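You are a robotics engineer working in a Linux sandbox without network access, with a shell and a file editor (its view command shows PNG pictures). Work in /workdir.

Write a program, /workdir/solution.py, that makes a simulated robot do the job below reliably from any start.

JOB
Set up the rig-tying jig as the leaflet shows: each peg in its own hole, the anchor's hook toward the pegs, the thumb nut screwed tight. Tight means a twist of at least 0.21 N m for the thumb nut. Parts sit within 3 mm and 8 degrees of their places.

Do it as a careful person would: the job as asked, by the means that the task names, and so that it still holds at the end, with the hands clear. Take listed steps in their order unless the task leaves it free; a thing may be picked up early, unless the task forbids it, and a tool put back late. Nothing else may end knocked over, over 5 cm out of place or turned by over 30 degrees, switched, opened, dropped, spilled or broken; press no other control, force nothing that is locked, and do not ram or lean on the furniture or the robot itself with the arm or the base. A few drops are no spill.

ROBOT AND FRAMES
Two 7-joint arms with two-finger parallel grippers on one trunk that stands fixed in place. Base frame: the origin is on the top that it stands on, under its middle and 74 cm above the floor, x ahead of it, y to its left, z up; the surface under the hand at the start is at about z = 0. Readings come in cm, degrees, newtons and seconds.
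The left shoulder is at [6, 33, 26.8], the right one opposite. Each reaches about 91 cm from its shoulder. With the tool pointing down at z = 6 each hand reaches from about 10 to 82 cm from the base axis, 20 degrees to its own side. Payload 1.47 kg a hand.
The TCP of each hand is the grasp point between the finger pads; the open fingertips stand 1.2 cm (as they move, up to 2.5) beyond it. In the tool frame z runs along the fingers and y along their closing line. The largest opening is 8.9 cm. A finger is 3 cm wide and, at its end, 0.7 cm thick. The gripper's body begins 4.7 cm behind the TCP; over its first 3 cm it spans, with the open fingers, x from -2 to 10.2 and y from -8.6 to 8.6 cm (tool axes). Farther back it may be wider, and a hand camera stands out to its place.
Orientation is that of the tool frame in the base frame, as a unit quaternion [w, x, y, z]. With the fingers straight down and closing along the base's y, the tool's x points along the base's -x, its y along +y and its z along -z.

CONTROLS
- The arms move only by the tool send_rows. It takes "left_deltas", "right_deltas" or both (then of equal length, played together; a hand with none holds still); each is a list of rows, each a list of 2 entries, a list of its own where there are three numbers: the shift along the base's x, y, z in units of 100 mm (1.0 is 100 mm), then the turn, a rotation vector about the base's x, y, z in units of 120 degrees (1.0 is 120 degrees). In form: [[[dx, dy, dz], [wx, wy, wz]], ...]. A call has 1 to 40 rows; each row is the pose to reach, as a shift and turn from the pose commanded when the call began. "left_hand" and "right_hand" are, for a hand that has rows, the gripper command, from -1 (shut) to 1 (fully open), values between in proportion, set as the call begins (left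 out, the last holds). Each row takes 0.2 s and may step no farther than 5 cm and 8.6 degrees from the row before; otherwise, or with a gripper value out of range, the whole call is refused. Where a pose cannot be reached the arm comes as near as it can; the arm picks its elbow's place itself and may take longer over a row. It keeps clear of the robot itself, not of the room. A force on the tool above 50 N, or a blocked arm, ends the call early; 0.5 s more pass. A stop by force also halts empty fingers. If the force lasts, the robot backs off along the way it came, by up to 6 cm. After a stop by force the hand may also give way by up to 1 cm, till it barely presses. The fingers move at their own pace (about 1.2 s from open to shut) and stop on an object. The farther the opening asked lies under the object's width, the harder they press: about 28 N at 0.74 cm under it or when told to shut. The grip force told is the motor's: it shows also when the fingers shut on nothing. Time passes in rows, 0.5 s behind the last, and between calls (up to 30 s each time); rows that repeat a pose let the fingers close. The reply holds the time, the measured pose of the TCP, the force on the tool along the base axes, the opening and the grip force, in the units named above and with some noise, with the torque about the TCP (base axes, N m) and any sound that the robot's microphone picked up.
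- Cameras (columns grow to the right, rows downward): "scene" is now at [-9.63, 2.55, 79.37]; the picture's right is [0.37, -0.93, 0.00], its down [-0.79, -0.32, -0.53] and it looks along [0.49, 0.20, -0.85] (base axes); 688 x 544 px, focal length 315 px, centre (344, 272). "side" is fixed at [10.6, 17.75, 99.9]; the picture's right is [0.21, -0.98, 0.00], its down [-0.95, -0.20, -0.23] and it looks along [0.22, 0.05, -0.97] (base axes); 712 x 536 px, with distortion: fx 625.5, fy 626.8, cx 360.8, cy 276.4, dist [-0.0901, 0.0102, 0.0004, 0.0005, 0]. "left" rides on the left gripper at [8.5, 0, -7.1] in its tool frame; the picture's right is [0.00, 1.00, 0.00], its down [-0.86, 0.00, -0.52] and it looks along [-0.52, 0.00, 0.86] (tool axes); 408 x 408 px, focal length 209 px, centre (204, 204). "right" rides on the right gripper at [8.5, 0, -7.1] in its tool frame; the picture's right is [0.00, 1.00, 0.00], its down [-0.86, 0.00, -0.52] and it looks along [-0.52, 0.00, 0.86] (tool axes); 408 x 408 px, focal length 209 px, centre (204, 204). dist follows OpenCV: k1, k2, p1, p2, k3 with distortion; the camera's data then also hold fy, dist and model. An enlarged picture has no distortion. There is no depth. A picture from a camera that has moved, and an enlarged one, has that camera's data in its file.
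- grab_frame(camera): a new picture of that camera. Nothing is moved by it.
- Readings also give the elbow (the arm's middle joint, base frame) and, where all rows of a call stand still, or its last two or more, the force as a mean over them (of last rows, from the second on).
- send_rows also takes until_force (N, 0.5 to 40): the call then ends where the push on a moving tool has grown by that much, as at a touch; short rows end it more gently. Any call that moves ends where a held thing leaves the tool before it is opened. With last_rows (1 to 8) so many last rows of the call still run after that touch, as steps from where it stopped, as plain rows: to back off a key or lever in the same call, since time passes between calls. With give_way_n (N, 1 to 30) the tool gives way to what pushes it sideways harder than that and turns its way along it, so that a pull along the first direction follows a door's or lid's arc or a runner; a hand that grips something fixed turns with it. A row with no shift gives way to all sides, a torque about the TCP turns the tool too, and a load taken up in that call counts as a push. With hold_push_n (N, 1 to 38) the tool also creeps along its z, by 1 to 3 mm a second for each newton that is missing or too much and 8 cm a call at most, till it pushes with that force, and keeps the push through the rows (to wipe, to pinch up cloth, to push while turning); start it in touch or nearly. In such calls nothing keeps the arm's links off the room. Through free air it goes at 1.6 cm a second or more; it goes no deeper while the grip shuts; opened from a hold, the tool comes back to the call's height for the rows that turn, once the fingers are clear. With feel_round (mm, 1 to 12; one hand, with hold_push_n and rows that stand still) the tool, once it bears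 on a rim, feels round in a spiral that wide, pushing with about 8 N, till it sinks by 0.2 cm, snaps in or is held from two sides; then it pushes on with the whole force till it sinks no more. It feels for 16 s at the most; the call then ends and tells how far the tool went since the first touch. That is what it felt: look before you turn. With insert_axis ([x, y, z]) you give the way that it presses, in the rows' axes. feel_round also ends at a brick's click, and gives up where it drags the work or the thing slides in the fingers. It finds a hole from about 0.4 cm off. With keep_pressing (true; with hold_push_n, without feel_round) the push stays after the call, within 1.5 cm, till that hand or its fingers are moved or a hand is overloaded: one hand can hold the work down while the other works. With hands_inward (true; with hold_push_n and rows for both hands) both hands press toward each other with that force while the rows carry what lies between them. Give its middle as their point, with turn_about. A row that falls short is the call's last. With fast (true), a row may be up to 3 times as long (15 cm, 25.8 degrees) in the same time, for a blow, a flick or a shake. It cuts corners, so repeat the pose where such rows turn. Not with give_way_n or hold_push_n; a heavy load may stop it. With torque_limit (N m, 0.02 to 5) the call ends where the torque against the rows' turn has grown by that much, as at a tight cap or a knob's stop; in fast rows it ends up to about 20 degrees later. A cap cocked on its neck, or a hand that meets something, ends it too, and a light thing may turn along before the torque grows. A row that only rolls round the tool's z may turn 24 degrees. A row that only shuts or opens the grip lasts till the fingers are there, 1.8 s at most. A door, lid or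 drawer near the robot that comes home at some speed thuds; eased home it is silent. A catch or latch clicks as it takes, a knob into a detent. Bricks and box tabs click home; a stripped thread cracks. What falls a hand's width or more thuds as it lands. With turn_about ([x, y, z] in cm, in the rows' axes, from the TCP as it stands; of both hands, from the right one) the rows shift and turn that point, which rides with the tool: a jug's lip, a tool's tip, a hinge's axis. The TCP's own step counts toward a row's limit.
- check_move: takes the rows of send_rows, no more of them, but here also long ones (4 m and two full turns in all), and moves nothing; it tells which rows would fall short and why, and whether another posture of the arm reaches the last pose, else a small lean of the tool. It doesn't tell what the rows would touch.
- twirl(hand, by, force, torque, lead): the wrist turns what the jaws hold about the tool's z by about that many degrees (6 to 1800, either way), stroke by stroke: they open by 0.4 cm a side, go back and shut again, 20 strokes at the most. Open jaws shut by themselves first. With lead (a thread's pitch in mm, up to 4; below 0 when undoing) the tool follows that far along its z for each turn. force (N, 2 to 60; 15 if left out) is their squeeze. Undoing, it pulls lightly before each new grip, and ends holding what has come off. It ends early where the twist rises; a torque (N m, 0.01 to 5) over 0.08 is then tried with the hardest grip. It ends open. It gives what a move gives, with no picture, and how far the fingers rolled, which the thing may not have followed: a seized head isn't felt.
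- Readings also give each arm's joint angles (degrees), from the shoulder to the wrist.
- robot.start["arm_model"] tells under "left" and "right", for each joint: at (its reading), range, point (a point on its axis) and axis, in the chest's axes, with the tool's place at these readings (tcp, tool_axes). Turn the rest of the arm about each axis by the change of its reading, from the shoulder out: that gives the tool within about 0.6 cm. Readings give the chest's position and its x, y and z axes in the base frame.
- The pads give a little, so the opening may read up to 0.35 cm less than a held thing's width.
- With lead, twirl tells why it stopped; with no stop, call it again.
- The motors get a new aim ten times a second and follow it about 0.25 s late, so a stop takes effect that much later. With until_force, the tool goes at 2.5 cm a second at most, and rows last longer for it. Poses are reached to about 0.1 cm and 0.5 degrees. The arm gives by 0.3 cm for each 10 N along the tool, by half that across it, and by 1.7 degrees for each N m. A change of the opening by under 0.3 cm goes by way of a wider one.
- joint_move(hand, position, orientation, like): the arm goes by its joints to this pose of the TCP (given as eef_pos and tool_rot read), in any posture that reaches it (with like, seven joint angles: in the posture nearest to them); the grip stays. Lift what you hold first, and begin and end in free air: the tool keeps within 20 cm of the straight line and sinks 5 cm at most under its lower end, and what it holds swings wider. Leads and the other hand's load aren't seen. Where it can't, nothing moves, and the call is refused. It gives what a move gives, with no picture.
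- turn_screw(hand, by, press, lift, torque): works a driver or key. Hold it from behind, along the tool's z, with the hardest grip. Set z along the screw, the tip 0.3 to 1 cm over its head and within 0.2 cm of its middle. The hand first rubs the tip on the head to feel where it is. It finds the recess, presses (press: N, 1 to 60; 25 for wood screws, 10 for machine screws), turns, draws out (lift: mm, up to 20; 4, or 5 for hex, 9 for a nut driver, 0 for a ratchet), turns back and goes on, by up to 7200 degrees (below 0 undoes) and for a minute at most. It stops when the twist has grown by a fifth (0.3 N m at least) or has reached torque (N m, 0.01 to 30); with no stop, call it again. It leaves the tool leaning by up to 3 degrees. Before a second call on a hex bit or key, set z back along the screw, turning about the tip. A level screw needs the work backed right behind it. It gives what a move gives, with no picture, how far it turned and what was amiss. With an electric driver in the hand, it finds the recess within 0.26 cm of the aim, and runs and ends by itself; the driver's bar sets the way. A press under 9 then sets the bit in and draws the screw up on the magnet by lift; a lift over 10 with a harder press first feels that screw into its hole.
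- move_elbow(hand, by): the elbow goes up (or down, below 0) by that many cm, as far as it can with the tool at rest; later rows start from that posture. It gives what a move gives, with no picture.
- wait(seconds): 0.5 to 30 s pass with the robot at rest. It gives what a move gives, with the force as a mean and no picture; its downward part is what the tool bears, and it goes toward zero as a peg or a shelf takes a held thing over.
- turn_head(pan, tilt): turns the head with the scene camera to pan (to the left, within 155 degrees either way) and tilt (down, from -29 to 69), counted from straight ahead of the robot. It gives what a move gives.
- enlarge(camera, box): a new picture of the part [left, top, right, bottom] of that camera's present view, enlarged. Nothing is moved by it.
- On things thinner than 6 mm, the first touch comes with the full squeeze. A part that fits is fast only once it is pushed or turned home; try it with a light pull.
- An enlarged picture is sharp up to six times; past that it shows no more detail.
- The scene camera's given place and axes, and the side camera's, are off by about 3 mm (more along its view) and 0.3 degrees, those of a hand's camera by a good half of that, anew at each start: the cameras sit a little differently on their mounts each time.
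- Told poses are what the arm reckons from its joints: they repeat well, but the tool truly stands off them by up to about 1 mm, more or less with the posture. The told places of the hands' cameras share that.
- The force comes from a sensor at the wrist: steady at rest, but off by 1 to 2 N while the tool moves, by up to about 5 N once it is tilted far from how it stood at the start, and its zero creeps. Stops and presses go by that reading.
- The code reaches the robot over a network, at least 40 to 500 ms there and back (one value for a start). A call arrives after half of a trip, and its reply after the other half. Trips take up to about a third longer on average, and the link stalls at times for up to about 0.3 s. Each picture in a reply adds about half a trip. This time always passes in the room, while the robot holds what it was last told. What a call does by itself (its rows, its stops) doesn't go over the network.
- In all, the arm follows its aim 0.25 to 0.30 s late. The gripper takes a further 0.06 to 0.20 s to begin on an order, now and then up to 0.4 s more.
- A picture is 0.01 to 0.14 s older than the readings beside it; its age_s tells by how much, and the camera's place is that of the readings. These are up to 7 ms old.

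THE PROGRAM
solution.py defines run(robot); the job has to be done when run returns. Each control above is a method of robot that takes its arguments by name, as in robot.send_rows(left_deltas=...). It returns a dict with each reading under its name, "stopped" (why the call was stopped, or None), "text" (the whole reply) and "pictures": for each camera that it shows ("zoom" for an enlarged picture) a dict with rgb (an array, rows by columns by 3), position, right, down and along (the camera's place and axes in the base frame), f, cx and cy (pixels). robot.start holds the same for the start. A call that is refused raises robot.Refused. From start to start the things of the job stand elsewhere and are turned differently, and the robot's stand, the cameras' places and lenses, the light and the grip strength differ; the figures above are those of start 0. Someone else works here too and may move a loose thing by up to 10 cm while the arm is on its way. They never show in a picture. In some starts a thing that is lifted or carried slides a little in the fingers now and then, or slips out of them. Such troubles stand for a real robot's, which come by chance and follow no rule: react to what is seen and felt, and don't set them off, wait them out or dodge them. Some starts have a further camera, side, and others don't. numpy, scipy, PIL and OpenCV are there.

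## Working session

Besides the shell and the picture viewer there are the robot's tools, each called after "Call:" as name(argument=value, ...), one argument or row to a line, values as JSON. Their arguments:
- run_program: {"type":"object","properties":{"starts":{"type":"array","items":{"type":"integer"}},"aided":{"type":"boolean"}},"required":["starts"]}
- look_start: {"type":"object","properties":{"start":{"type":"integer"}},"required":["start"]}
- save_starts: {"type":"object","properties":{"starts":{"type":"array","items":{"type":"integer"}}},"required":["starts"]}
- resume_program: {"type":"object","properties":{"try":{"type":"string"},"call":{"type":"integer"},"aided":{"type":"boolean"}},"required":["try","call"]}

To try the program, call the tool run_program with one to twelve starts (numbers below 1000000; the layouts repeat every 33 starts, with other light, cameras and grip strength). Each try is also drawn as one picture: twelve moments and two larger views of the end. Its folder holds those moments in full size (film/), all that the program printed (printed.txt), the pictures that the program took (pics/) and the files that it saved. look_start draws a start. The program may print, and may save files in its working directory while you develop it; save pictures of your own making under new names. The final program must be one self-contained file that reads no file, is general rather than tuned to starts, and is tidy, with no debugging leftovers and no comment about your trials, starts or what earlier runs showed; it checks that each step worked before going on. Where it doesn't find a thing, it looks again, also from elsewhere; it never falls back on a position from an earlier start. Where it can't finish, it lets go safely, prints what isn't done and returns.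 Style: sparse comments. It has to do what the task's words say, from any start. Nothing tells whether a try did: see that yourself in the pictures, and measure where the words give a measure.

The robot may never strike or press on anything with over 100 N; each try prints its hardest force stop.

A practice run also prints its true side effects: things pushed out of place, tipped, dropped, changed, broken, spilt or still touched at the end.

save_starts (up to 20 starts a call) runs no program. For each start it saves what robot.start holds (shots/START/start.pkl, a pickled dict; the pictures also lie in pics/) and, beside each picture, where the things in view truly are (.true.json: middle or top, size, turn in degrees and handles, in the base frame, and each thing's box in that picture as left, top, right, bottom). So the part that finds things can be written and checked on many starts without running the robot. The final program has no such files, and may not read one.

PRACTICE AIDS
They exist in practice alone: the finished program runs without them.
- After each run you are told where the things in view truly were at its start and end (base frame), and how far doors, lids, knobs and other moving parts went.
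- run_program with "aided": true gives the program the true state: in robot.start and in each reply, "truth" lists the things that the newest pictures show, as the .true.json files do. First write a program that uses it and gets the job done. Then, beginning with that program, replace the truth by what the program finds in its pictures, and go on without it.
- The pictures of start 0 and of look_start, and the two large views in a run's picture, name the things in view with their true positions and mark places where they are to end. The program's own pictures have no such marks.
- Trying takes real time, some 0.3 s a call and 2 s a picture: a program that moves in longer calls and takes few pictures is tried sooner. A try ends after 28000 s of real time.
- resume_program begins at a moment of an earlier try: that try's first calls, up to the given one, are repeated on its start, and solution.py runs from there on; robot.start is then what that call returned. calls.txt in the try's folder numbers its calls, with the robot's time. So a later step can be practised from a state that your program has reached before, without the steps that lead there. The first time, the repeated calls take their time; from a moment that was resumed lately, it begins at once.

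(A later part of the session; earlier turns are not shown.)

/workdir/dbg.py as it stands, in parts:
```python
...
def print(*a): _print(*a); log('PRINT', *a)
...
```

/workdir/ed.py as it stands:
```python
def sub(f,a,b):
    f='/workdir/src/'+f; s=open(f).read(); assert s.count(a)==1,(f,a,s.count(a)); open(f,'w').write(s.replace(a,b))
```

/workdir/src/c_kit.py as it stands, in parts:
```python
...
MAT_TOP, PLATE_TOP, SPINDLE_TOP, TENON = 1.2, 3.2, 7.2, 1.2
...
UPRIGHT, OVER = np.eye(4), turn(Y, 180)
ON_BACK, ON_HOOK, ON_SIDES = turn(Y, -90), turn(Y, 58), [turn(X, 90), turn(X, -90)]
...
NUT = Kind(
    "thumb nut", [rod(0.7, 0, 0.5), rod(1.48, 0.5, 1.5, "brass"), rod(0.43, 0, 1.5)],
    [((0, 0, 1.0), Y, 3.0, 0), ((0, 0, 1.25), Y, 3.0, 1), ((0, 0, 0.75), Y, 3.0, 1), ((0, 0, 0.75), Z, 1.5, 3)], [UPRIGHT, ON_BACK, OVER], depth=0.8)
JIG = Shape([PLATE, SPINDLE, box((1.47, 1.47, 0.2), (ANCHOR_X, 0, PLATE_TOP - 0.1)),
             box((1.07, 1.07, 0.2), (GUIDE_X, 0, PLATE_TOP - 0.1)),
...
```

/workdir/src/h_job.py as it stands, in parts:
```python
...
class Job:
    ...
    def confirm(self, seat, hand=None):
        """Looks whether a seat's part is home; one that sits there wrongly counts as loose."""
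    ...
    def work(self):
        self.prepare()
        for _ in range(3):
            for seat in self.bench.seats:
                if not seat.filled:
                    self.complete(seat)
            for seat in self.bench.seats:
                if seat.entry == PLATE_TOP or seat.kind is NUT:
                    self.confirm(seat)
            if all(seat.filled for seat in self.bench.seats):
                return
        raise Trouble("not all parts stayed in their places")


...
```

```bash
cd /workdir && cat src/e_see.py
```

```text
# ---------------------------------------------------------------- pictures

FAINT = 0.025


def ramp(values, low, high):
    return np.clip((values - low) / (high - low), 0, 1)


def blur(image, sigma):
    return cv2.GaussianBlur(image, (0, 0), sigma)


def sample(image, pixels):
    pixels = pixels.astype(np.float32)
    return cv2.remap(image, pixels[..., 0], pixels[..., 1], cv2.INTER_LINEAR, borderMode=cv2.BORDER_REPLICATE)


def paint_map(rgb, paint):
    """How much each pixel looks like this paint, from 0 to 1."""
    hue, rich, bright = cv2.split(cv2.cvtColor(rgb.astype(np.float32) / 255, cv2.COLOR_RGB2HSV))
    if paint == "black":
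        return ramp(bright, 0.42, 0.3) * ramp(rich * bright, 0.1, 0.06)
    if paint in ("steel", "white"):
        return ramp(bright, 0.22, 0.32) * ramp(rich, 0.26, 0.17)
    middle, spread, least = {"red": (0, 14, 0.45), "yellow": (51, 11, 0.55), "blue": (222, 22, 0.4),
                             "brass": (47, 16, 0.56), "green": (152, 25, 0.35)}[paint]
    return ramp(np.abs(wrap(hue - middle)), spread + 6, spread - 2) * ramp(rich, least - 0.05, least + 0.08) * ramp(bright, 0.08, 0.16)


class View:
    """A picture with its camera's pose (x to the right, y down, z ahead)."""

    def __init__(self, rgb, pose, focal, centre, valid=None):
        self.rgb, self.pose, self.focal, self.centre = rgb, pose, focal, np.array(centre, float)
        self.valid = np.ones(rgb.shape[:2], np.uint8) if valid is None else valid
        self.size = np.array(rgb.shape[1::-1])

    @classmethod
    def of(cls, picture, mount=np.eye(4)):
        pose = frame(picture["position"], picture["along"], picture["right"]) @ mount
        return cls(picture["rgb"], pose, picture["f"], (picture["cx"] - 0.5, picture["cy"] - 0.5))

    def remounted(self, mount):
        view = copy.copy(self)
        view.pose = self.pose @ mount
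        return view

    @property
    def eye(self):
        return self.pose[:3, 3]

    @property
    def lens(self):
        return np.array([[self.focal, 0, self.centre[0]], [0, self.focal, self.centre[1]], [0, 0, 1]])

    @cached_property
    def slopes(self):
        """The colours' slopes along the rows and the columns, as shares of the brightness around."""
        image = blur(self.rgb.astype(np.float32), 0.7)
        light = blur(image.max(-1), 5)[..., None] + 25
        return [cv2.Sobel(image, -1, *order) / (8 * light) for order in ((1, 0), (0, 1))]

    def pixels(self, points):
        local = (points - self.eye) @ self.pose[:3, :3]
        return self.centre + self.focal * local[..., :2] / np.maximum(local[..., 2:], 0.01)

    def scale(self, points):
        """Pixels to a cm at these points."""
        return self.focal / np.maximum((points - self.eye) @ self.pose[:3, 2], 0.01)

    def shows(self, pixels):
        at = np.clip(np.round(pixels), 0, self.size - 1).astype(int)
        return (np.abs(at - pixels) < 1).all(-1) & (self.valid[at[..., 1], at[..., 0]] > 0)

    def rays(self, pixels):
        flat = (pixels - self.centre) / self.focal
        return flat @ self.pose[:3, :2].T + self.pose[:3, 2]

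    def on_level(self, pixels, z):
        rays = self.rays(pixels)
        return self.eye + rays * ((z - self.eye[2]) / np.minimum(rays[..., 2], -1e-3))[..., None]

    def around(self, point, reach, scale):
        """The view straight at a point, at so many pixels to a cm."""
        half = int(reach * scale)
        pose = frame(self.eye, point - self.eye, self.pose[:3, 0])
        near = View(np.zeros((2 * half + 1,) * 2), pose, scale * np.linalg.norm(point - self.eye), (half, half))
        warp = near.lens @ pose[:3, :3].T @ self.pose[:3, :3] @ inverse(self.lens)
        shrink = self.scale(point) / scale
        low, high = (np.clip(self.pixels(point) + side * (2 * half * shrink + 9), 0, self.size).astype(int) for side in (-1, 1))
        if (high - low).min() < 2:
            raise Trouble("that place is out of the picture")
        part = np.s_[low[1]:high[1], low[0]:high[0]]
        warp = warp @ [[1, 0, low[0]], [0, 1, low[1]], [0, 0, 1]]
        rgb = blur(self.rgb[part], 0.4 * shrink) if shrink > 1.3 else self.rgb[part]
        near.rgb = cv2.warpPerspective(rgb, warp, tuple(near.size), borderMode=cv2.BORDER_REPLICATE)
        near.valid = cv2.warpPerspective(self.valid[part], warp, tuple(near.size), flags=cv2.INTER_NEAREST)
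        return near

    def standing_out(self, paint, scale):
        """Where a paint shows more than it does in the surroundings."""
        shown = paint_map(self.rgb, paint) * self.valid
        small = cv2.resize(shown, None, fx=2 / scale, fy=2 / scale, interpolation=cv2.INTER_AREA)
        return shown - cv2.resize(blur(small, 6), tuple(self.size)) * (paint != "green")

    def edges_near(self, pixels, normals, reach):
        """For each pixel, how far along its normal the likeliest edge lies, and how clear that is."""
        steps = np.arange(-np.ceil(reach) - 0.5, np.ceil(reach) + 1, 0.5)
        along_x, along_y = (sample(slope, pixels[:, None] + steps[:, None] * normals[:, None]) for slope in self.slopes)
        nx, ny = normals.T[..., None, None]
        across = np.linalg.norm(along_x * nx + along_y * ny, axis=-1)
        strength = np.maximum(across - np.linalg.norm(along_x * ny - along_y * nx, axis=-1), 0)[:, 1:-1]
        before, at, after = across[:, :-2], across[:, 1:-1], across[:, 2:]
        clear = (at >= before) * (at > after) * strength ** 2 / (strength ** 2 + FAINT ** 2 / 3)
        offsets = steps[1:-1] + 0.25 * np.clip((after - before) / np.maximum(2 * at - before - after, 1e-9), -1, 1)
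        best = np.arange(len(pixels)), (clear * (1 + np.minimum(3 * strength, 0.6)) * np.exp(-(offsets / reach) ** 2)).argmax(1)
        return offsets[best], clear[best]


# ---------------------------------------------------------------- fitting shapes to pictures

def solve(residuals, size):
    """One Gauss-Newton step."""
    now = residuals(np.zeros(size))
    slopes = np.column_stack([(residuals(1e-5 * step) - now) / 1e-5 for step in np.eye(size)])
    return -np.linalg.lstsq(slopes, now, rcond=None)[0]


def match(view, shape, pose, reach, cover=()):
    """Pairs a shape's visible edge points with the picture's edges within reach (cm)."""
    points, pixels, normals, length = shape.outline(pose, view, cover)
    shown = length > 0.02
    if shown.sum() < 8:
        raise Trouble("too little is in view")
    points, pixels, normals, length = points[shown], pixels[shown], normals[shown], length[shown]
    scale = view.scale(carry(pose, points))
    reach = max(reach * np.median(scale), 1.2)
    offsets, clear = view.edges_near(pixels, normals, reach)
    trust = clear / (1 + (2 * offsets / reach) ** 2) ** 2
    weight = np.sqrt(trust * length / max(length.sum() / 14, 1)) / (0.025 * scale + 0.3)
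    on_edge = clear * np.exp(-(offsets / (0.05 * scale + 0.6)) ** 2)
    return SimpleNamespace(points=points, normals=normals, found=pixels + offsets[:, None] * normals, weight=weight,
                           share=on_edge @ length / length.sum(), length=length.sum())


def misses(view, pose, pairs):
    return np.sum((view.pixels(carry(pose, pairs.points)) - pairs.found) * pairs.normals, -1) * pairs.weight


def fit(view, shape, pose, belief, cover=(), reaches=(0.3, 0.22, 0.15, 0.1, 0.08)):
    """Draws a shape onto the picture's edges; belief(pose) gives further residuals."""
    for reach in reaches:
        pairs, about = match(view, shape, pose, reach, cover), pose[:3, 3]

        def residuals(step):
            trial = nudge(pose, step, about)
            return np.append(misses(view, trial, pairs), belief(trial))

        pose = nudge(pose, solve(residuals, 6), about)
    return pose


def staying(pose, point, axes, spread):
    """The belief that a pose is near this one: spread holds cm along the axes, then degrees about them."""
    def belief(trial):
        return np.append((carry(trial, point) - carry(pose, point)) @ axes, turn_between(pose, trial) @ axes) / spread
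    return belief


def slide_over(view, kind, poses, point, reach, cover=()):
    """Slides the part, in each of the poses, over the picture; gives the best score and the pixel of its middle for each."""
    scale = 8
    slack = int(reach * scale)
    spread = np.linalg.norm(np.cross(carry(poses, kind.middle) - point, unit(point - view.eye)), axis=-1).max()
    near = view.around(point, kind.radius * 1.15 + spread + reach + 0.3, scale)
    gx, gy = near.slopes
    power = np.sum(gx * gx + gy * gy, -1) + FAINT ** 2
    maps = [np.sum(gx * gx - gy * gy, -1) / power * near.valid, np.sum(2 * gx * gy, -1) / power * near.valid]
    _, pixels, normals, length = kind.outline(poses, near, cover)
    terms = [(pixels, length * (normals[..., 0] ** 2 - normals[..., 1] ** 2)), (pixels, length * 2 * normals.prod(-1))]
    for paint in kind.faces:
        maps.append(near.standing_out(paint, scale) - 0.4)
        terms.append(kind.patches(paint, poses, near, cover))
    side, width = 2 * slack + 1, near.size[0] - 2 * slack
    scores = -0.3 * length.sum(-1, keepdims=True)
    for image, (pixels, weights) in zip(maps, terms):
        which, spot = np.nonzero(weights)
        at = np.clip(np.round(pixels[which, spot]).astype(int) - slack, 0, width - 1)
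        cells, cell = np.unique(at @ [1, width], return_inverse=True)
        stencils = csr_matrix((weights[which, spot].astype(np.float32), (which, cell)), (len(poses), len(cells)))
        windows = sliding_window_view(image.astype(np.float32), (side, side))[np.divmod(cells, width)]
        scores = scores + stencils @ windows.reshape(len(cells), side ** 2)
    steps = np.column_stack(np.divmod(scores.argmax(1), side)[::-1]) - slack
    return scores.max(1), view.pixels(near.eye + near.rays(near.pixels(carry(poses, kind.middle)) + steps))


def judge(near, kind, pose, cover=()):
    """How well a part in this pose explains the picture: a score, and the shares of its edges and paint that show."""
    pairs = match(near, kind, pose, 0.1, cover)
    scale = near.scale(carry(pose, kind.middle))
    shown = total = 0.0
    for paint in kind.faces:
        pixels, area = kind.patches(paint, pose, near, cover)
        shown, total = shown + sample(near.standing_out(paint, scale), pixels[None])[0] @ area, total + area.sum()
    return SimpleNamespace(kind=kind, pose=pose, score=(pairs.share - 0.3) * pairs.length + shown - 0.4 * total,
                           edges=pairs.share, paint=shown / max(total, 0.1), close=False, seat=None)


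def close_up(view, kind, point):
    return view.around(point, kind.radius + 2.5, min(view.scale(point), 30))


def likeness(kind, a, b):
    """The angle between poses, leaving out the turns that the part doesn't show."""
    if kind.round:
        angle = angle_between(a[..., :3, 2], b[:3, 2])
        return np.minimum(angle, 180 - angle) if kind.reversible else angle
    traces = [np.sum(a[..., :3, :3] * (b @ twin)[:3, :3], (-1, -2)) for twin in kind.twins]
    return np.degrees(np.arccos(np.clip((np.max(traces, 0) - 1) / 2, -1, 1)))


def best_few(kind, poses, scores, count, apart):
    chosen, scores = [], scores.copy()
    while len(chosen) < count and scores.max() > -np.inf:
        chosen.append(scores.argmax())
        scores[likeness(kind, poses, poses[chosen[-1]]) < apart] = -np.inf
    return chosen


def rested(view, kind, turns, pixels, level):
    """The part in these attitudes, lying on a level with its middle seen at these pixels."""
    poses = turns.copy()
    poses[:, :3, 3] = -poses[:, :3, :3] @ kind.middle
    poses[:, :3, 3] += view.on_level(pixels, level - kind.lowest(poses))
    return poses


def identify(view, bench, kind, pixel, reach, cover, believed=()):
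    """The likeliest way for a part of this kind to lie near a pixel; the believed poses are always among those tried."""
    ground = view.on_level(pixel, kind.height / 2 + bench.height(view.on_level(pixel, 2.0)))
    ring = ground + np.vstack([turn(Z, np.arange(0, 360, 30))[:, :3, 0] * r for r in (0, 1.5, kind.radius + 0.7)])
    levels = np.unique(bench.height(ring))
    yaws = turn(Z, np.arange(0, 360, 10))
    turns = np.vstack([yaws[:1 if kind.round and abs(rest[2, 2]) > 0.9 else None] @ rest for rest in kind.rests])
    level = bench.height(ground)
    scores, pixels = slide_over(view, kind, rested(view, kind, turns, pixel, level), ground, reach, cover)
    few = best_few(kind, turns, scores, 4, 25) + [likeness(kind, turns, pose).argmin() for pose in believed]
    trials = [(turns[i], pixels[i], z, 0.4) for i in few for z in levels]
    leans = np.array([turn(axis, angle) for axis in yaws[::3, :3, 0] for angle in (12, 25)])
    leaning = np.vstack([leans @ turns[i] for i in few[:3]])
    poses = rested(view, kind, leaning, np.repeat(pixels[few[:3]], len(leans), 0), levels[0])
    scores, pixels = slide_over(view, kind, poses, carry(poses[0], kind.middle), 0.6, cover)
    trials += [(leaning[i], pixels[i], z, 8.0) for i in best_few(kind, leaning, scores, 2, 25) for z in levels[:2]]
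    near, supports, found = close_up(view, kind, carry(poses[0], kind.middle)), bench.supports(), []
    for attitude, pixel, level, freedom in trials:
        pose = rested(view, kind, attitude[None], pixel, level)[0]
        if bench.height(carry(pose, kind.middle)) > level + 0.1 and freedom < 1:
            continue
        still = staying(pose, kind.middle, np.eye(3), [2, 2, 9, freedom, freedom, 30])
        try:
            pose = fit(near, kind, pose, lambda trial: np.append(still(trial), (kind.lowest(trial) - level) / 0.03), cover)
            if freedom > 1 and kind.lean(pose) < 7:
                continue
            found.append(judge(near, kind, pose, cover))
        except Trouble:
            continue
        rim, middle = carry(pose, kind.edge), carry(pose, kind.middle)
        buried = -min(distance(solid, rim).min() for solid in supports)
        afloat = level - bench.height(middle + np.vstack([np.eye(3), -np.eye(3)]) * 0.25).max()
        doubt = max(buried - 0.2, 0) + (afloat > 0.1) * 0.3 + (freedom > 1) * (0.08 if len(levels) > 1 else 0.25)
        found[-1].score -= doubt * abs(found[-1].score)
    if not found:
        raise Trouble("too little is in view")
    return max(found, key=lambda sighting: sighting.score)


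def plausible(sighting):
    paint, score = (0.1, 2.5) if sighting.seat else (0.35, 3)
    return sighting.edges > 0.5 and sighting.paint > paint and sighting.score > score


def in_hand(view, kind, tool, grip, cover, lifted):
    """How a part sits in the fingers: at its former height until it is lifted, then perhaps slid down or swung."""
    pose, middle = tool @ grip, carry(tool @ grip, kind.middle)
    near, pads, closing = close_up(view, kind, middle), carry(tool, 1.8 * Z), tool[:3, 1]
    depth = unit(middle - view.eye) if lifted else Z
    axes = frame(0 * Z, depth, np.cross(closing, depth))[:3, :3]
    sinking = -axes[2, 0]

    def fitted(believed, spread, step=0.0):
        belief = staying(believed, carry(inverse(believed), pads), axes, spread)
        seen = judge(near, kind, fit(near, kind, shift(*axes[:, 0] * step) @ believed, belief, cover), cover)
        seen.merit = seen.edges - 0.015 * np.linalg.norm(belief(seen.pose)) ** 2 - apart(believed, pose)[1] / 500
        # One picture hardly shows depth: a shift across the view is put down to sliding downward.
        shown = (carry(seen.pose @ inverse(believed), pads) - pads) @ axes[:, 0]
        seen.pose = shift(*-depth * depth[2] * shown * sinking / (sinking ** 2 + 0.05)) @ seen.pose
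        return seen

    if lifted:
        found = [fitted(pose, [0.5, 0.05, 0.05, 0.4, 0.5, 0.4], sinking * step) for step in (0, 0.4, 0.8, 1.2, -0.4)]
    else:
        found = [fitted(pose, [0.3, 0.2, 0.02, 1.5, 0.7, 1.5], step) for step in (0, 0.3, -0.3)]
    seen = max(found, key=lambda sighting: sighting.merit)
    if seen.edges > 0.55:
        return seen
    slides = np.outer(np.arange(0, 2.9 if lifted else 0.1, 0.35), closing * closing[2] - Z)
    poses = np.vstack([shift(*slide) @ turn(closing, np.arange(-60, 61, 6), pads) @ pose for slide in slides])
    scores, _ = slide_over(view, kind, poses, middle, 0.3, cover)
    found = [fitted(poses[i], [0.3, 0.15, 0.1, 3, 6, 3]) for i in best_few(kind, poses, scores, 16, 5)]
    slipped = max(found, key=lambda sighting: sighting.merit)
    return slipped if slipped.merit > seen.merit + 0.07 and slipped.score > max(seen.score, 3) else seen


def glimpse_jig(view):
    """The jig's rough pose: a white plate on a green board, in the picture laid flat."""
    cell, low = 0.5, np.array([-10.0, -75])
    grid = np.stack(np.meshgrid(np.arange(180), np.arange(300)), -1) * cell + low
    pixels = view.pixels(np.dstack([grid, np.full(grid.shape[:2], PLATE_TOP)]))
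    rgb = sample(view.rgb, pixels) * view.shows(pixels)[..., None]
    white, green = paint_map(rgb, "white"), paint_map(rgb, "green")
    patch = np.stack(np.meshgrid(*[np.arange(-84, 85) * cell] * 2, [0.0]), -1)[:, :, 0]
    best = (-np.inf, None)
    for yaw in range(0, 360, 3):
        local = patch @ turn(Z, yaw)[:3, :3]
        plate, board, rack = (distance(solid, local + Z * solid.pose[2, 3]) < 0 for solid in (PLATE, BOARD, RACK))
        mat = board & ~plate & ~rack
        score = (cv2.filter2D(white - green, -1, plate / plate.sum(), borderType=cv2.BORDER_CONSTANT)
                 + cv2.filter2D(green, -1, mat / mat.sum(), borderType=cv2.BORDER_CONSTANT))
        if score.max() > best[0]:
            best = score.max(), shift(*grid.reshape(-1, 2)[score.argmax()]) @ turn(Z, yaw)
    if best[0] < 1.0:
        raise Trouble("the jig was not found")
    return best[1]


def fit_jig(view, jig, reach, yaws=(0,), cover=(), spread=(3, 3, 0.5, 0.4, 0.4, 5)):
    """The jig's pose as this view has it, and the share of its edges that were found."""
    poses = jig @ turn(Z, np.array(yaws, float))
    scores, pixels = slide_over(view, JIG, poses, carry(jig, JIG.middle), reach, cover)
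    pose = shift(*(view.on_level(pixels[scores.argmax()], JIG.middle[2]) - carry(jig, JIG.middle))) @ poses[scores.argmax()]
    pose = fit(view, JIG, pose, staying(jig, JIG.middle, np.eye(3), spread), cover)
    return pose, match(view, JIG, pose, 0.1, cover).share


def calibrate(views, covers, jig, camera_spread, jig_spread):
    """How a camera sits on its mount and where the jig is, from views of the jig."""
    mount, seen = np.eye(4), [fit_jig(view, jig, 1.5, np.arange(-2, 2.1, 0.5), cover) for view, cover in zip(views, covers)]
    if min(share for _, share in seen) < 0.4:
        raise Trouble("the jig does not show clearly")
    pairs = [match(view, JIG, pose, 0.12, cover) for view, cover, (pose, _) in zip(views, covers, seen)]
    beliefs = staying(mount, 0 * Z, np.eye(3), camera_spread), staying(jig, JIG.middle, np.eye(3), jig_spread)
    for _ in range(3):
        def residuals(step):
            trial_mount, trial_jig = nudge(mount, step[:6], 0 * Z), nudge(jig, step[6:], jig[:3, 3])
            return np.concatenate([misses(view.remounted(trial_mount), trial_jig, pair) for view, pair in zip(views, pairs)]
                                  + [beliefs[0](trial_mount), beliefs[1](trial_jig)])

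        step = solve(residuals, 12)
        mount, jig = nudge(mount, step[:6], 0 * Z), nudge(jig, step[6:], jig[:3, 3])
        pairs = [match(view.remounted(mount), JIG, jig, 0.12, cover) for view, cover in zip(views, covers)]
    return mount, jig


def read_plan(view):
    """Which colour of peg the leaflet's drawing from above shows in which hole; None if it isn't in view."""
    grey = blur(view.rgb.mean(-1).astype(np.float32), 1.0)
    corners = np.float32([[-1, 1], [1, 1], [1, -1], [-1, -1]] * PLATE.half[:2])
    ring = turn(Z, np.arange(0, 360, 30))[:, :2, 0]
    maps = {paint: paint_map(view.rgb, paint) for paint in (*PEGS, "green")}
    slope = np.hypot(*np.gradient(np.log(grey + 10)))
    masks = [cv2.morphologyEx(np.uint8(grey < limit), cv2.MORPH_OPEN, np.ones((7, 7))) for limit in range(60, 250, 6)]
    for mask in masks + [np.uint8(slope > limit) for limit in (0.05, 0.035, 0.025, 0.015)]:
        for contour in map(cv2.convexHull, cv2.findContours(mask, cv2.RETR_LIST, cv2.CHAIN_APPROX_SIMPLE)[0]):
            quad = cv2.approxPolyDP(contour, 0.02 * cv2.arcLength(contour, True), True)[:, 0].astype(np.float32)
            if len(quad) != 4 or cv2.contourArea(quad) < 2500:
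                continue
            quad = quad if cv2.contourArea(quad, oriented=True) > 0 else quad[::-1]
            for first in range(4):
                warp = cv2.getPerspectiveTransform(corners, np.roll(quad, first, 0))

                def mean(image, places, radius):
                    pixels = cv2.perspectiveTransform(np.array(places)[:, None] + radius * ring, warp)
                    return sample(image, pixels).mean(1)

                plan = {hole: colour for colour in PEGS for hole, share in zip(HOLES, mean(maps[colour], HOLES, 0.25)) if share > 0.5}
                dark = mean(grey, HOLES, 0.15) < 0.8 * mean(grey, HOLES, 1.2)
                if plan and all(hole in plan or dot for hole, dot in zip(HOLES, dark)) and mean(maps["green"], [(SPINDLE_X, 0)], 1.9) > 0.3:
                    return plan
    return None


def seeds(view, bench, paint, scale=6):
    """Pixels where a paint stands out, the clearest first."""
    shrink = min(scale / np.median(view.scale(view.on_level(view.size * [[0.5, 0.5]], 2.0))), 1)
    cue = cv2.resize(view.standing_out(paint, scale / shrink), None, fx=shrink, fy=shrink, interpolation=cv2.INTER_AREA)
    cue = blur(cue, 0.45 * scale)
    peaks = (cue == cv2.dilate(cue, np.ones((2 * scale + 1,) * 2))) & (cue > {"brass": 0.07, "black": 0.45}.get(paint, 0.3))
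    pixels = (np.argwhere(peaks)[np.argsort(-cue[peaks]), ::-1] + 0.5) / shrink - 0.5
    return pixels[bench.within(view.on_level(pixels, 2.0))]
```

```bash
cd /workdir && cat src/f_plan.py; cat dbg.py; cat sl.sh lg.sh
```

```text
# ---------------------------------------------------------------- planning grips

STEEPEST = 66.0
SHUT = SimpleNamespace(width=0.0, opening=0.0)


def tilt_of(poses):
    return angle_between(poses[..., :3, 2], -Z)


def load_of(kind, grip):
    return np.append(carry(grip, kind.middle), kind.radius)[None]


def lowest_of(tools, width):
    """Height of the lowest point of the hand."""
    group = hand_points(width)
    return (tools[:, 2, :3] @ group[:, :3].T - group[:, 3]).min(1) + tools[:, 2, 3]


@cache
def grips(kind):
    """Ways to hold a part: its pose in the tool frame, the width held, the opening to come with and a cost."""
    found = []
    depths = [depth for depth in (1.5, 1.2, 0.8, 0.5, 0.35, 0.15) if depth <= kind.depth and (depth > 0.3 or kind.flat)]
    for (point, axis, width, cost), sense in itertools.product(kind.pinches, (1, -1)):
        if sense < 0 and len(kind.twins) > 1 and not axis[2]:
            continue
        facing = -X if axis[2] else -Z
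        for pitch in range(0, 360, 360 if kind.round and axis[2] else 180 if kind.flat else 15):
            pinch = turn(Y, pitch) @ inverse(frame(point, facing, np.cross(sense * axis, facing)))
            for aside, depth, play in itertools.product((0, 0.35, -0.35, 0.7, -0.7, 1, -1), depths, (1.6, 0.7)):
                inset = min(depth, 1.6 - abs(aside))
                weak = 1.5 * (1 - inset / kind.depth) + 0.5 * (1 / inset - 1 / kind.depth) + 0.4 * abs(aside) + 2.5 * (play < 1)
                found.append(SimpleNamespace(pose=shift(aside, 0, finger_tip(width) - depth) @ pinch, aside=aside,
                                             width=width, opening=width + play, cost=cost + weak))
    return found


class Planner:
    """Chooses the hand, the grip and the way a part is set down."""

    def __init__(self, rig, bench):
        self.rig, self.bench = rig, bench
        self.shunned = []

    def hand_costs(self, part, tools, grip, placing, slack=0.0):
        """Cost of having the hand at these poses round the part; infinite where it would touch something."""
        tilt = tilt_of(tools)
        usable = (tilt < STEEPEST + 30 * slack) & (np.abs(tools[:, 2, 1]) < 0.5)
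        cost = np.where(usable, tilt / 25 + 4 * np.abs(tools[:, 2, 1]), np.inf)
        if usable.any():
            shut, raised = hand_points(grip.width), shift(z=part.kind.flat * (0.7 if placing else 0.15))
            group = carry_balls(raised @ tools[usable], np.vstack([shut[:31], shut[38:69], hand_points(grip.opening)]))
            under = solid_gap(group, self.bench.supports(0.12), 0.5)
            beside = solid_gap(group, self.bench.things(part) + self.rig.posts, 1.5)
            tight = 1.5 * (1.5 - beside) ** 2 + 2 * np.maximum(0.25 - under, 0)
            cost[usable] += np.where((under > 0.06 - slack) & (beside > 0.22 - slack), tight, np.inf)
        return cost

    def is_clear(self, part, tool, grip, placing, slack=0.0):
        return self.hand_costs(part, tool[None], grip, placing, slack + 0.07)[0] < np.inf

    def reach(self, hand, tool, load, near):
        """The posture above a tool pose from which the hand can go straight down to it."""
        if any(used == hand and (apart(pose, tool) < [2, 20]).all() for used, pose in self.shunned):
            return None
        above = self.rig.hover(hand, tool, load)
        low, low_cost = self.rig.postures(hand, tool, near)
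        high, high_cost = self.rig.postures(hand, above, near) if len(low) else (low, low_cost)
        step = np.abs(high[:, None] - low).max(-1)
        cost = ((high_cost[:, None] + low_cost) / 2 + np.where(step < 40, step / 100, np.inf)).min(1, initial=np.inf)
        if cost.min(initial=np.inf) == np.inf:
            return None
        return SimpleNamespace(tool=tool, above=above, joints=high[cost.argmin()], cost=cost.min())

    def placing(self, hand, part, grip, goal, near, spare=0.0):
        """The best of a goal's poses for a part that is held so."""
        tools = goal.poses @ inverse(grip.pose)
        cost, best = np.full(len(tools), np.inf), None
        free = lowest_of(tools, grip.width) > goal.floor + spare
        cost[free] = self.hand_costs(part, tools[free], grip, placing=True) + goal.costs[free]
        cost[free] += 6 * hidden(carry(tools[free], 2 * Z), carry(tools[free], LENS), self.bench.things(part))
        for tried, i in enumerate(np.argsort(cost)[:60]):
            if cost[i] >= (best.cost if best else np.inf) or (best and tried > 20):
                break
            way = self.reach(hand, tools[i], load_of(part.kind, grip.pose), near)
            if way and (not best or way.cost + cost[i] < best.cost):
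                best = SimpleNamespace(**{**vars(way), "cost": way.cost + cost[i], "target": goal.poses[i]})
        return best

    def picking(self, part, goal, slack=0.0):
        """The best way to take a part so that it can be brought to the goal; the cheapest options are worked out first."""
        kind, rig, queue, options = part.kind, self.rig, [], []
        poses = (frame(part.pose[:3, 3], part.pose[:3, 2], [0.01, 0, 1]) if kind.round else part.pose) @ kind.twins
        order = np.argsort(goal.costs)
        samples = order[np.unique(goal.poses[order, 2].round(2), axis=0, return_index=True)[1]]
        for grip in grips(kind):
            tools, ends = poses @ inverse(grip.pose), goal.poses[samples] @ inverse(grip.pose)
            tools = tools[(np.abs(tools[:, 2, 1]) < 0.5) & (tilt_of(tools) < STEEPEST)]
            free = (tilt_of(ends) < goal.steepest) & (np.abs(ends[:, 2, 1]) < 0.5)
            free &= lowest_of(ends, grip.width) > goal.floor + goal.spare
            if free.any() and len(tools) and not (grip.aside and goal.steepest < 10):
                least = (tilt_of(ends) / 25 + goal.costs[samples])[free].min()
                heapq.heappush(queue, (grip.cost + least + tilt_of(tools).min() / 25, len(options), "", 0))
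                options.append((grip, tools, least, {}))
        best, failures = None, Counter()
        while queue and (not best or queue[0][0] < best.cost):
            price, number, hand, twin = heapq.heappop(queue)
            grip, tools, least, places = options[number]
            if not hand:
                prices = self.hand_costs(part, tools, grip, False, slack) + grip.cost + least
                for hand, twin in itertools.product(HANDS, np.flatnonzero(prices < np.inf)):
                    heapq.heappush(queue, (prices[twin] + rig.is_parked(hand), number, hand, twin))
                continue
            attitude = hand, *np.round(5 * tools[twin][:3, 1:3].ravel())
            if failures[attitude] >= 6 or places.get(hand, True) is None:
                continue
            near = EASY if rig.is_parked(hand) else rig.joints(hand)
            way = self.reach(hand, tools[twin], load_of(kind, grip.pose), near)
            if not way or (best and price + way.cost > best.cost):
                failures[attitude] += 3 if way else 1
                continue
            if hand not in places:
                places[hand] = self.placing(hand, part, grip, goal, way.joints, goal.spare)
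            if places[hand]:
                failures[attitude] += 3
                cost = price - least + way.cost + places[hand].cost
                if not best or cost < best.cost:
                    best = SimpleNamespace(**{**vars(way), "cost": cost}, hand=hand, grip=grip, goal=goal, slack=slack,
                                           place=places[hand])
        return best

    def taking(self, part, seat):
        """A grip that serves the seat; else one that serves to set the part down, if need be with little room."""
        return (seat and self.picking(part, self.seating(seat)) or self.picking(part, self.stopover(part))
                or self.picking(part, self.stopover(part), slack=0.1))

    def free_spots(self, part):
        """Open places on the mat that both hands reach."""
        grid = np.array(list(itertools.product(np.arange(-30.0, 31, 1.5), np.arange(-7.0, 18, 1.5), [MAT_TOP + 0.9])))
        spots = carry(self.bench.jig, grid)
        solids = self.bench.supports()[2:] + self.bench.things(part)
        room = np.min([distance(solid, spots) for solid in solids], 0)
        spans = np.array([np.linalg.norm(spots - arm.shoulder, axis=1) for arm in self.rig.arms.values()])
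        merit = np.minimum(room, 7) - 0.3 * np.maximum(spans.max(0) - 66, 0) - 0.5 * np.maximum(38 - spans.min(0), 0)
        merit -= 0.01 * spans.max(0)
        chosen = []
        while len(chosen) < 3 and (room > part.kind.radius + 0.5).any():
            chosen.append(spots[np.where(room > part.kind.radius + 0.5, merit, -np.inf).argmax()])
            room[np.linalg.norm(spots - chosen[-1], axis=1) < 8] = 0
        return chosen

    def stopover(self, part):
        """The poses in which a part may be set down to be taken anew; those nearer to upright cost less."""
        kind, targets, costs = part.kind, [], []
        is_peg, spots = kind in PEGS.values(), self.free_spots(part)
        if not spots:
            raise Trouble("there is no free place on the mat")
        for rest in [rest for rest in kind.rests if rest is not ON_HOOK]:
            turns = turn(Z, np.arange(0, 360, 20)) @ rest
            if rest is UPRIGHT or rest is OVER:
                cost = np.full(len(turns), 30.0 if rest is OVER else 4.0 * (is_peg and part.pose[2, 2] < 0.8))
            else:
                turns = np.vstack([turns, turns @ turn(Z, 180)]) if len(kind.twins) > 1 else turns
                cost = 2 * np.maximum(turns[:, :3, 2] @ self.bench.jig[:3, 1], 0) + (0 if is_peg else 10 if rest is ON_BACK else 13)
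            for spot, above in itertools.product(spots, (0, 0.25, 0.5)):
                poses = turns.copy()
                poses[:, :3, 3] = spot - poses[:, :3, :3] @ kind.middle
                poses[:, 2, 3] += MAT_TOP + above - kind.lowest(poses)
                targets.append(poses)
                costs.append(cost + 7 * above ** 2)
        return SimpleNamespace(poses=np.vstack(targets), costs=np.concatenate(costs), steepest=STEEPEST, seat=None,
                               floor=MAT_TOP + 0.06 - 0.6 * kind.flat, spare=0.0)

    def seating(self, seat):
        """Washers and the nut are put in with the hand straight down; so is a square tenon that would not go in."""
        kind = seat.kind
        steepest = 5 if kind is NUT or kind.flat else 20 if seat.misses and not kind.round else STEEPEST
        return SimpleNamespace(poses=self.bench.jig @ seat.pose @ kind.twins, costs=np.zeros(len(kind.twins)),
                               steepest=steepest, seat=seat, floor=PLATE_TOP + 0.06 - 0.6 * kind.flat,
                               spare=0.0 if kind.flat else min(0.3 + 0.25 * seat.misses, 0.8))

    def ways_out(self, part):
        """Shifts that would bring a part more into the open, the best first."""
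        bench, ways = self.bench, []
        rim, middle = carry(part.pose, part.kind.edge), where(part)
        walls = [solid for solid in bench.supports() if solid.pose[2, 3] + solid.half[2] > rim[:, 2].min() + 0.3]
        walls += bench.things(part)
        for angle, length in itertools.product(range(0, 360, 15), (2, 4, 6, 9, 14, 20, 27)):
            ahead = (bench.jig @ turn(Z, angle))[:3, 0]
            path = rim + np.linspace(0, length * ahead, length + 3)[:, None]
            gaps = np.min([distance(solid, path) for solid in walls], 0)
            room = np.minimum(gaps, 3).mean(1) + np.min([distance(post, path).mean(1) / 2 for post in self.rig.posts], 0).clip(max=4)
            level = (bench.height(middle + np.linspace(0, (length + 1) * ahead, length + 3)) == bench.height(middle)).all()
            if level and gaps.min() > min(gaps[0].min(), 0.2) - 0.3 and room[-1] > room[0] + 0.15:
                ways.append((0.2 * length - room[-1], *length * ahead))
        return [np.array(way[1:]) for way in sorted(ways)[:40]]

    def pushing(self, part):
        """A way to push a part into the open with the shut fingertips."""
        rim, rig = carry(part.pose, part.kind.edge), self.rig
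        low, high = rim[:, 2].min(), rim[:, 2].max()
        leans = [np.eye(4)] + [turn(axis, tilt) for axis in turn(Z, np.arange(0, 360, 45))[:, :3, 0] for tilt in (22, 45)]
        attitudes = np.array([lean @ turn(Z, yaw) @ DOWN for lean in leans for yaw in range(0, 360, 45)])
        heights = (0.08,) if part.kind.flat else (0.25, 0.7)
        for way, above, offset in itertools.product(self.ways_out(part), heights, (0, 0.5, -0.5)):
            ahead, aside = unit(way), np.cross(Z, unit(way))
            tools = turn(Z, heading(way)) @ attitudes
            tools[:, 2, 3] = low + above - lowest_of(tools, 0.0)
            group = carry_balls(tools, hand_points(0.0))
            front = np.where(group[..., 2] - group[..., 3] < high + 0.2, group[..., :3] @ ahead + group[..., 3], -99)
            tools[:, :3, 3] += np.outer((rim @ ahead).min() - 0.4 - front.max(1), ahead)
            tools[:, :3, 3] += np.outer((where(part) - carry(tools, finger_tip(0.0) * Z)) @ aside + offset, aside)
            cost = 2 * np.abs(tools[:, :3, 0] @ ahead)
            steps = np.linspace(0, way, int(np.linalg.norm(way) / 2) + 3)
            for step in steps:
                free = cost < np.inf
                cost[free] += self.hand_costs(part, shift(*step) @ tools[free], SHUT, placing=False) / len(steps)
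            plans = []
            for i, hand in itertools.product(np.argsort(cost)[:min(12, np.sum(cost < np.inf))], HANDS):
                plan = self.reach(hand, tools[i], NO_LOAD, EASY)
                if plan and len(rig.postures(hand, shift(*way) @ tools[i], plan.joints)[0]):
                    plans.append(SimpleNamespace(**{**vars(plan), "cost": plan.cost + cost[i]}, hand=hand, way=way))
            if plans:
                return min(plans, key=lambda plan: plan.cost)
        return None
import time, pickle, traceback
np.set_printoptions(precision=2, suppress=True, linewidth=170)
NAMES = {'hook anchor': ANCHOR, 'line guide': GUIDE, 'felt pad': FELT, 'brake disc': DISC, 'leader spool': SPOOL, 'thumb nut': NUT, 'red peg': PEGS['red'], 'blue peg': PEGS['blue'], 'yellow peg': PEGS['yellow']}
D = SimpleNamespace(log=None, rig=None, n=0, calls=0, truth=[], job=None)
def log(*a):
    if D.log is None: D.log = open('log.txt', 'w')
    D.log.write('%4d %5.0f ' % (D.calls, D.rig.now['t'] if D.rig else 0) + ' '.join(str(x) for x in a) + '\n'); D.log.flush()
_print = print
def print(*a): _print(*a); log('PRINT', *a)
def centre(kind, pose): return carry(pose, kind.middle + [0.65 * (kind is ANCHOR), 0, 0])
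def err(kind, pose):
    c = [t for t in D.truth if NAMES.get(t['name']) is kind and 'size' in t]
    own = 'at %s tilt %.0f yaw %.0f' % (centre(kind, pose), angle_between(pose[:3, 2], Z), heading(pose[:3, 0]))
    if not c: return own
    t = min(c, key=lambda t: np.linalg.norm(centre(kind, pose) - t['centre']))
    return own + ' ERR %s (tilt %s yaw %s)' % (centre(kind, pose) - t['centre'], t['tilt'], t['yaw'])
def snap(tag, view, kind, pose, cover=()):
    D.n += 1
    try:
        reach = kind.radius + 1.2
        v = view.around(carry(pose, kind.middle), reach, 120 / reach); im = (255 * (v.rgb / 255.) ** .75).astype('u1')
        _, p, n, l = kind.outline(pose, v, cover)
        for q in p[l > 0.02]: cv2.circle(im, (int(q[0] * 8), int(q[1] * 8)), 5, (0, 255, 255), -1, cv2.LINE_AA, 3)
        cv2.imwrite('s%03d_%s.jpg' % (D.n, tag), im[..., ::-1])
    except Exception as e: log('snapfail', e)
    return '#%d' % D.n
def keep(tag, view, **more):
    pickle.dump(dict(png=cv2.imencode('.jpg', view.rgb, [cv2.IMWRITE_JPEG_QUALITY, 97])[1], pose=view.pose, focal=view.focal, centre=view.centre, valid=np.packbits(view.valid), jig=D.job.bench.jig, truth=D.truth, **more), open('k%03d_%s.pkl' % (D.n, tag), 'wb'))
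def sc(s): return 'sc %.1f e %.2f p %.2f' % (s.score, s.edges, s.paint)
_call = Rig.call
def call(self, name, **a):
    D.rig = self; D.calls += 1
    try: r = _call(self, name, **a)
    except Trouble as e:
        log('TROUBLE in', name, e)
        if name == 'joint_move':
            h = a['hand']; q = np.array(a['like']); log('   from', self.joints(h).round(), self.pose(h)[:3, 3].round(), 'to', q.round(), np.round(a['position']), 'gaps', self.gaps(h, np.linspace(self.joints(h), q, 5))[:, 0].round(1), 'open', self.opening(h))
        raise
    D.text = r.get('text', '')
    for l in D.text.split('\n'):
        if 'thud' in l or 'crack' in l: log('SOUND', l)
    if r.get('truth') and 'pictures' in r and r['pictures']: D.truth = r['truth']
    opts = {k: v for k, v in a.items() if k in ('until_force', 'hold_push_n', 'by')}
    if r.get('stopped') or 'hold_push_n' in a or name == 'twirl':
        h = a.get('hand') or ('left' if 'left_deltas' in a else 'right')
        log('  ', name, opts, 'stopped:', str(r.get('stopped'))[:60], 'pos', np.array(r.get(h + '_eef_pos')), 'F', np.array(r.get(h + '_ft_force')), [l for l in r['text'].split('\n') if l.startswith(('fingers rolled', 'sound', 'felt', 'since', 'heard', 'twist'))])
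        if name == 'twirl' or 'hold_push_n' in a: open('texts.txt', 'a').write(r['text'] + '\n\n')
    return r
Rig.call = call
def hook(owner, name, after):
    old = getattr(owner, name) if owner else globals()[name]
    def new(*a, **k):
        t0 = time.process_time(); r = old(*a, **k); D.dt = time.process_time() - t0; after(r, *a, **k); return r
    setattr(owner, name, new) if owner else globals().__setitem__(name, new)
def a_identify(r, view, bench, kind, pixel, reach, cover, believed=()):
    if reach < 2: log('  refresh', kind.name, err(kind, r.pose), sc(r), snap('ref', view, kind, r.pose, cover)); keep('ref', view, kind=kind.name, pixel=pixel, cover=cover)
hook(None, 'identify', a_identify)
def a_in_hand(r, view, kind, tool, grip, cover, lifted):
    g = inverse(tool) @ r.pose
    log('  in_hand' if lifted else '  closed', kind.name, 'moved', carry(g, kind.middle) - carry(grip, kind.middle), turn_between(grip, g).round(1), err(kind, r.pose), sc(r), snap('hand', view, kind, r.pose, cover)); keep('hand', view, kind=kind.name, tool=tool, grip=grip, cover=cover, lifted=lifted)
hook(None, 'in_hand', a_in_hand)
hook(Eyes, 'look', lambda r, self, *a: setattr(D, 'view', r))
def a_check(r, self, hand, seat):
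    cover = self.fingers(hand)
    log('  check', seat.kind.name, 'home', r.home, 'lift %.2f' % (r.pose[2, 3] - (D.jig @ seat.pose)[2, 3]), err(seat.kind, r.pose), sc(r), snap('seat', D.view, seat.kind, r.pose, cover)); keep("seat", D.view, kind=seat.kind.name, seat=seat.pose, cover=cover, own=self.jig_for(hand), here=D.jig)
hook(Eyes, 'check_seat', a_check)
def a_jig(r, self, hand, point, cover):
    D.jig = r; p = carry(inverse(self.jig_for(hand)), point); D.n += 1
    cover = cover + [solid for part in self.bench.fitted() for solid in moved(part.kind.solids, part.pose)]
    log("   jig_here", carry(r, p) - point, '%.2f' % match(D.view, JIG, r, .1, cover).share, 'same' * (r is self.jig_for(hand)), '#%d' % D.n); keep('jig', D.view, own=self.jig_for(hand), cover=cover, point=point, here=r)
hook(Eyes, 'jig_here', a_jig)
hook(Eyes, 'calibrate_hand', lambda r, self, hand: log('cal', hand, self.mounts[hand][:3, 3], turn_between(np.eye(4), self.mounts[hand]), "jig", self.jigs[hand][:3, 3], "%.2f" % heading(self.jigs[hand][:3, 0])))
def a_spot(r, self, view, cover=()):
    D.n += 1; log('spot %.1fs #%d' % (D.dt, D.n), 'eye', view.eye, 'missing', [k.name for k in {s.kind for s in self.bench.seats} if self.bench.missing(k) > 0]); keep('spot', view, cover=cover)
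    for p in self.bench.loose:
        if not hasattr(p, 'told'): p.told = 1; log('   ', p.kind.name, err(p.kind, p.pose), sc(p))
hook(Eyes, 'spot', a_spot)
def a_pick(r, self, part, goal, slack=0):
    g = r and self.rig.robot_gap(r.hand, self.rig.arms[r.hand].body(r.joints), self.rig.parked[other_hand(r.hand)])
    log(' plan %.0fs' % D.dt, part.kind.name, 'stopover' * (not goal.seat), 'SLACK' * bool(slack), r and '%s cost %.1f tilt %.0f -> %.0f w %.1f/%.1f aside %.2f gc %.1f gap %.1f tcp %s z%.0f' % (r.hand, r.cost, tilt_of(r.tool), tilt_of(r.place.tool), r.grip.width, r.grip.opening, r.grip.aside, r.grip.cost, g, r.tool[:3, 3], r.place.target[2, 2]))
hook(Planner, 'picking', a_pick)
hook(Planner, 'pushing', lambda r, self, part: log(' DRAG %.0fs' % D.dt, r and (r.hand, r.way, r.tool[:3, 3], tilt_of(r.tool))))
hook(Rig, 'can_slide', lambda r, self, hand, pose, *f: r or log(' CANT SLIDE', hand, pose[:3, 3], self.joints(hand), self.gaps(hand, self.joints(hand)), D.text[:200]))
hook(Job, 'take', lambda r, self, part, plan: log('  taken, opening', self.rig.opening(plan.hand), 'force', self.rig.now[plan.hand + '_finger_force']))
hook(Job, 'insert', lambda r, self, seat: log('  inserted lift %.2f' % (self.held_pose()[2, 3] - seat.pose[2, 3])))
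_slide = Rig.slide
def slide(self, hand, pose, step=2.0, **o):
    before = self.pose(hand); r = _slide(self, hand, pose, step, **o)
    open('slides.txt', 'a').write('%s step %.2f %s way %s miss %s %s\n' % (hand, step, o, pose[:3, 3] - before[:3, 3], self.pose(hand)[:3, 3] - pose[:3, 3], turn_between(pose, self.pose(hand)))); return r
Rig.slide = slide
_fill = Job.fill
def fill(self, seat, attempt): log('FILL', seat.kind.name, attempt); return _fill(self, seat, attempt)
Job.fill = fill
_init = Job.__init__
def init(self, robot): D.job = self; _init(self, robot)
Job.__init__ = init
_run = run
def run(robot):
    try: _run(robot)
    except Exception: log(traceback.format_exc()); raise
    log('END')
#!/bin/bash
# summary of runs
for d in "$@"; do echo "== $d $(tail -1 runs/$d/log.txt | cut -c1-60)"; grep "PRINT\|SOUND\|CANT\|DRAG\|Error\|stopover l\|stopover r\|home False\|   from" runs/$d/log.txt | grep -v "jig is set" | sed 's/ \+/ /g; s/PRINT Trying again: //' | cut -c1-${W:-170}; done
#!/bin/bash
# lg.sh RUN from to
awk -v a=$2 -v b=$3 '$1>=a && $1<=b' runs/$1/log.txt | grep -v "jig_here\|^.\{11\}    [a-z ]* at \[" | sed 's/ \+/ /g; s/stopped: stopped in //; s/ hand)//; s/the force on the tool changed/F/' | cut -c1-${W:-175}
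```

```bash
cd /workdir && cat > /tmp/e.py <<'EOF'
from ed import sub
sub('h_job.py', """                if seat.entry == PLATE_TOP or seat.kind is NUT:
                    self.confirm(seat)
""", """                if seat.entry == PLATE_TOP or seat.kind is NUT:
                    with suppress(Trouble):
                        self.confirm(seat)
""")
sub('c_kit.py', """    [((0, 0, 1.0), Y, 3.0, 0), ((0, 0, 1.25), Y, 3.0, 1), ((0, 0, 0.75), Y, 3.0, 1), ((0, 0, 0.75), Z, 1.5, 3)], [UPRIGHT, ON_BACK, OVER], depth=0.8)""",
"""    [((0, 0, 1.0), Y, 3.0, 0), ((0, 0, 1.25), Y, 3.0, 1), ((0, 0, 0.75), Y, 3.0, 1), ((0, 0, 0.75), Z, 1.5, 3)],
    [UPRIGHT, ON_BACK, OVER], depth=0.8)""")
EOF
PYTHONPATH=. python /tmp/e.py && python build.py dbg.py && python -c "import solution; print('ok')" && df -h /workdir | tail -1 && du -sh runs && ls runs | tail -15
```

```text
ok
/dev/vda        252G  3.8G   78G   5% /
2.3G	runs
020_start47
020_start49
020_start7
021_start0
021_start10
021_start12
021_start13
021_start17
021_start18
021_start3
021_start47
021_start5
021_start6
021_start7
021_start8
```

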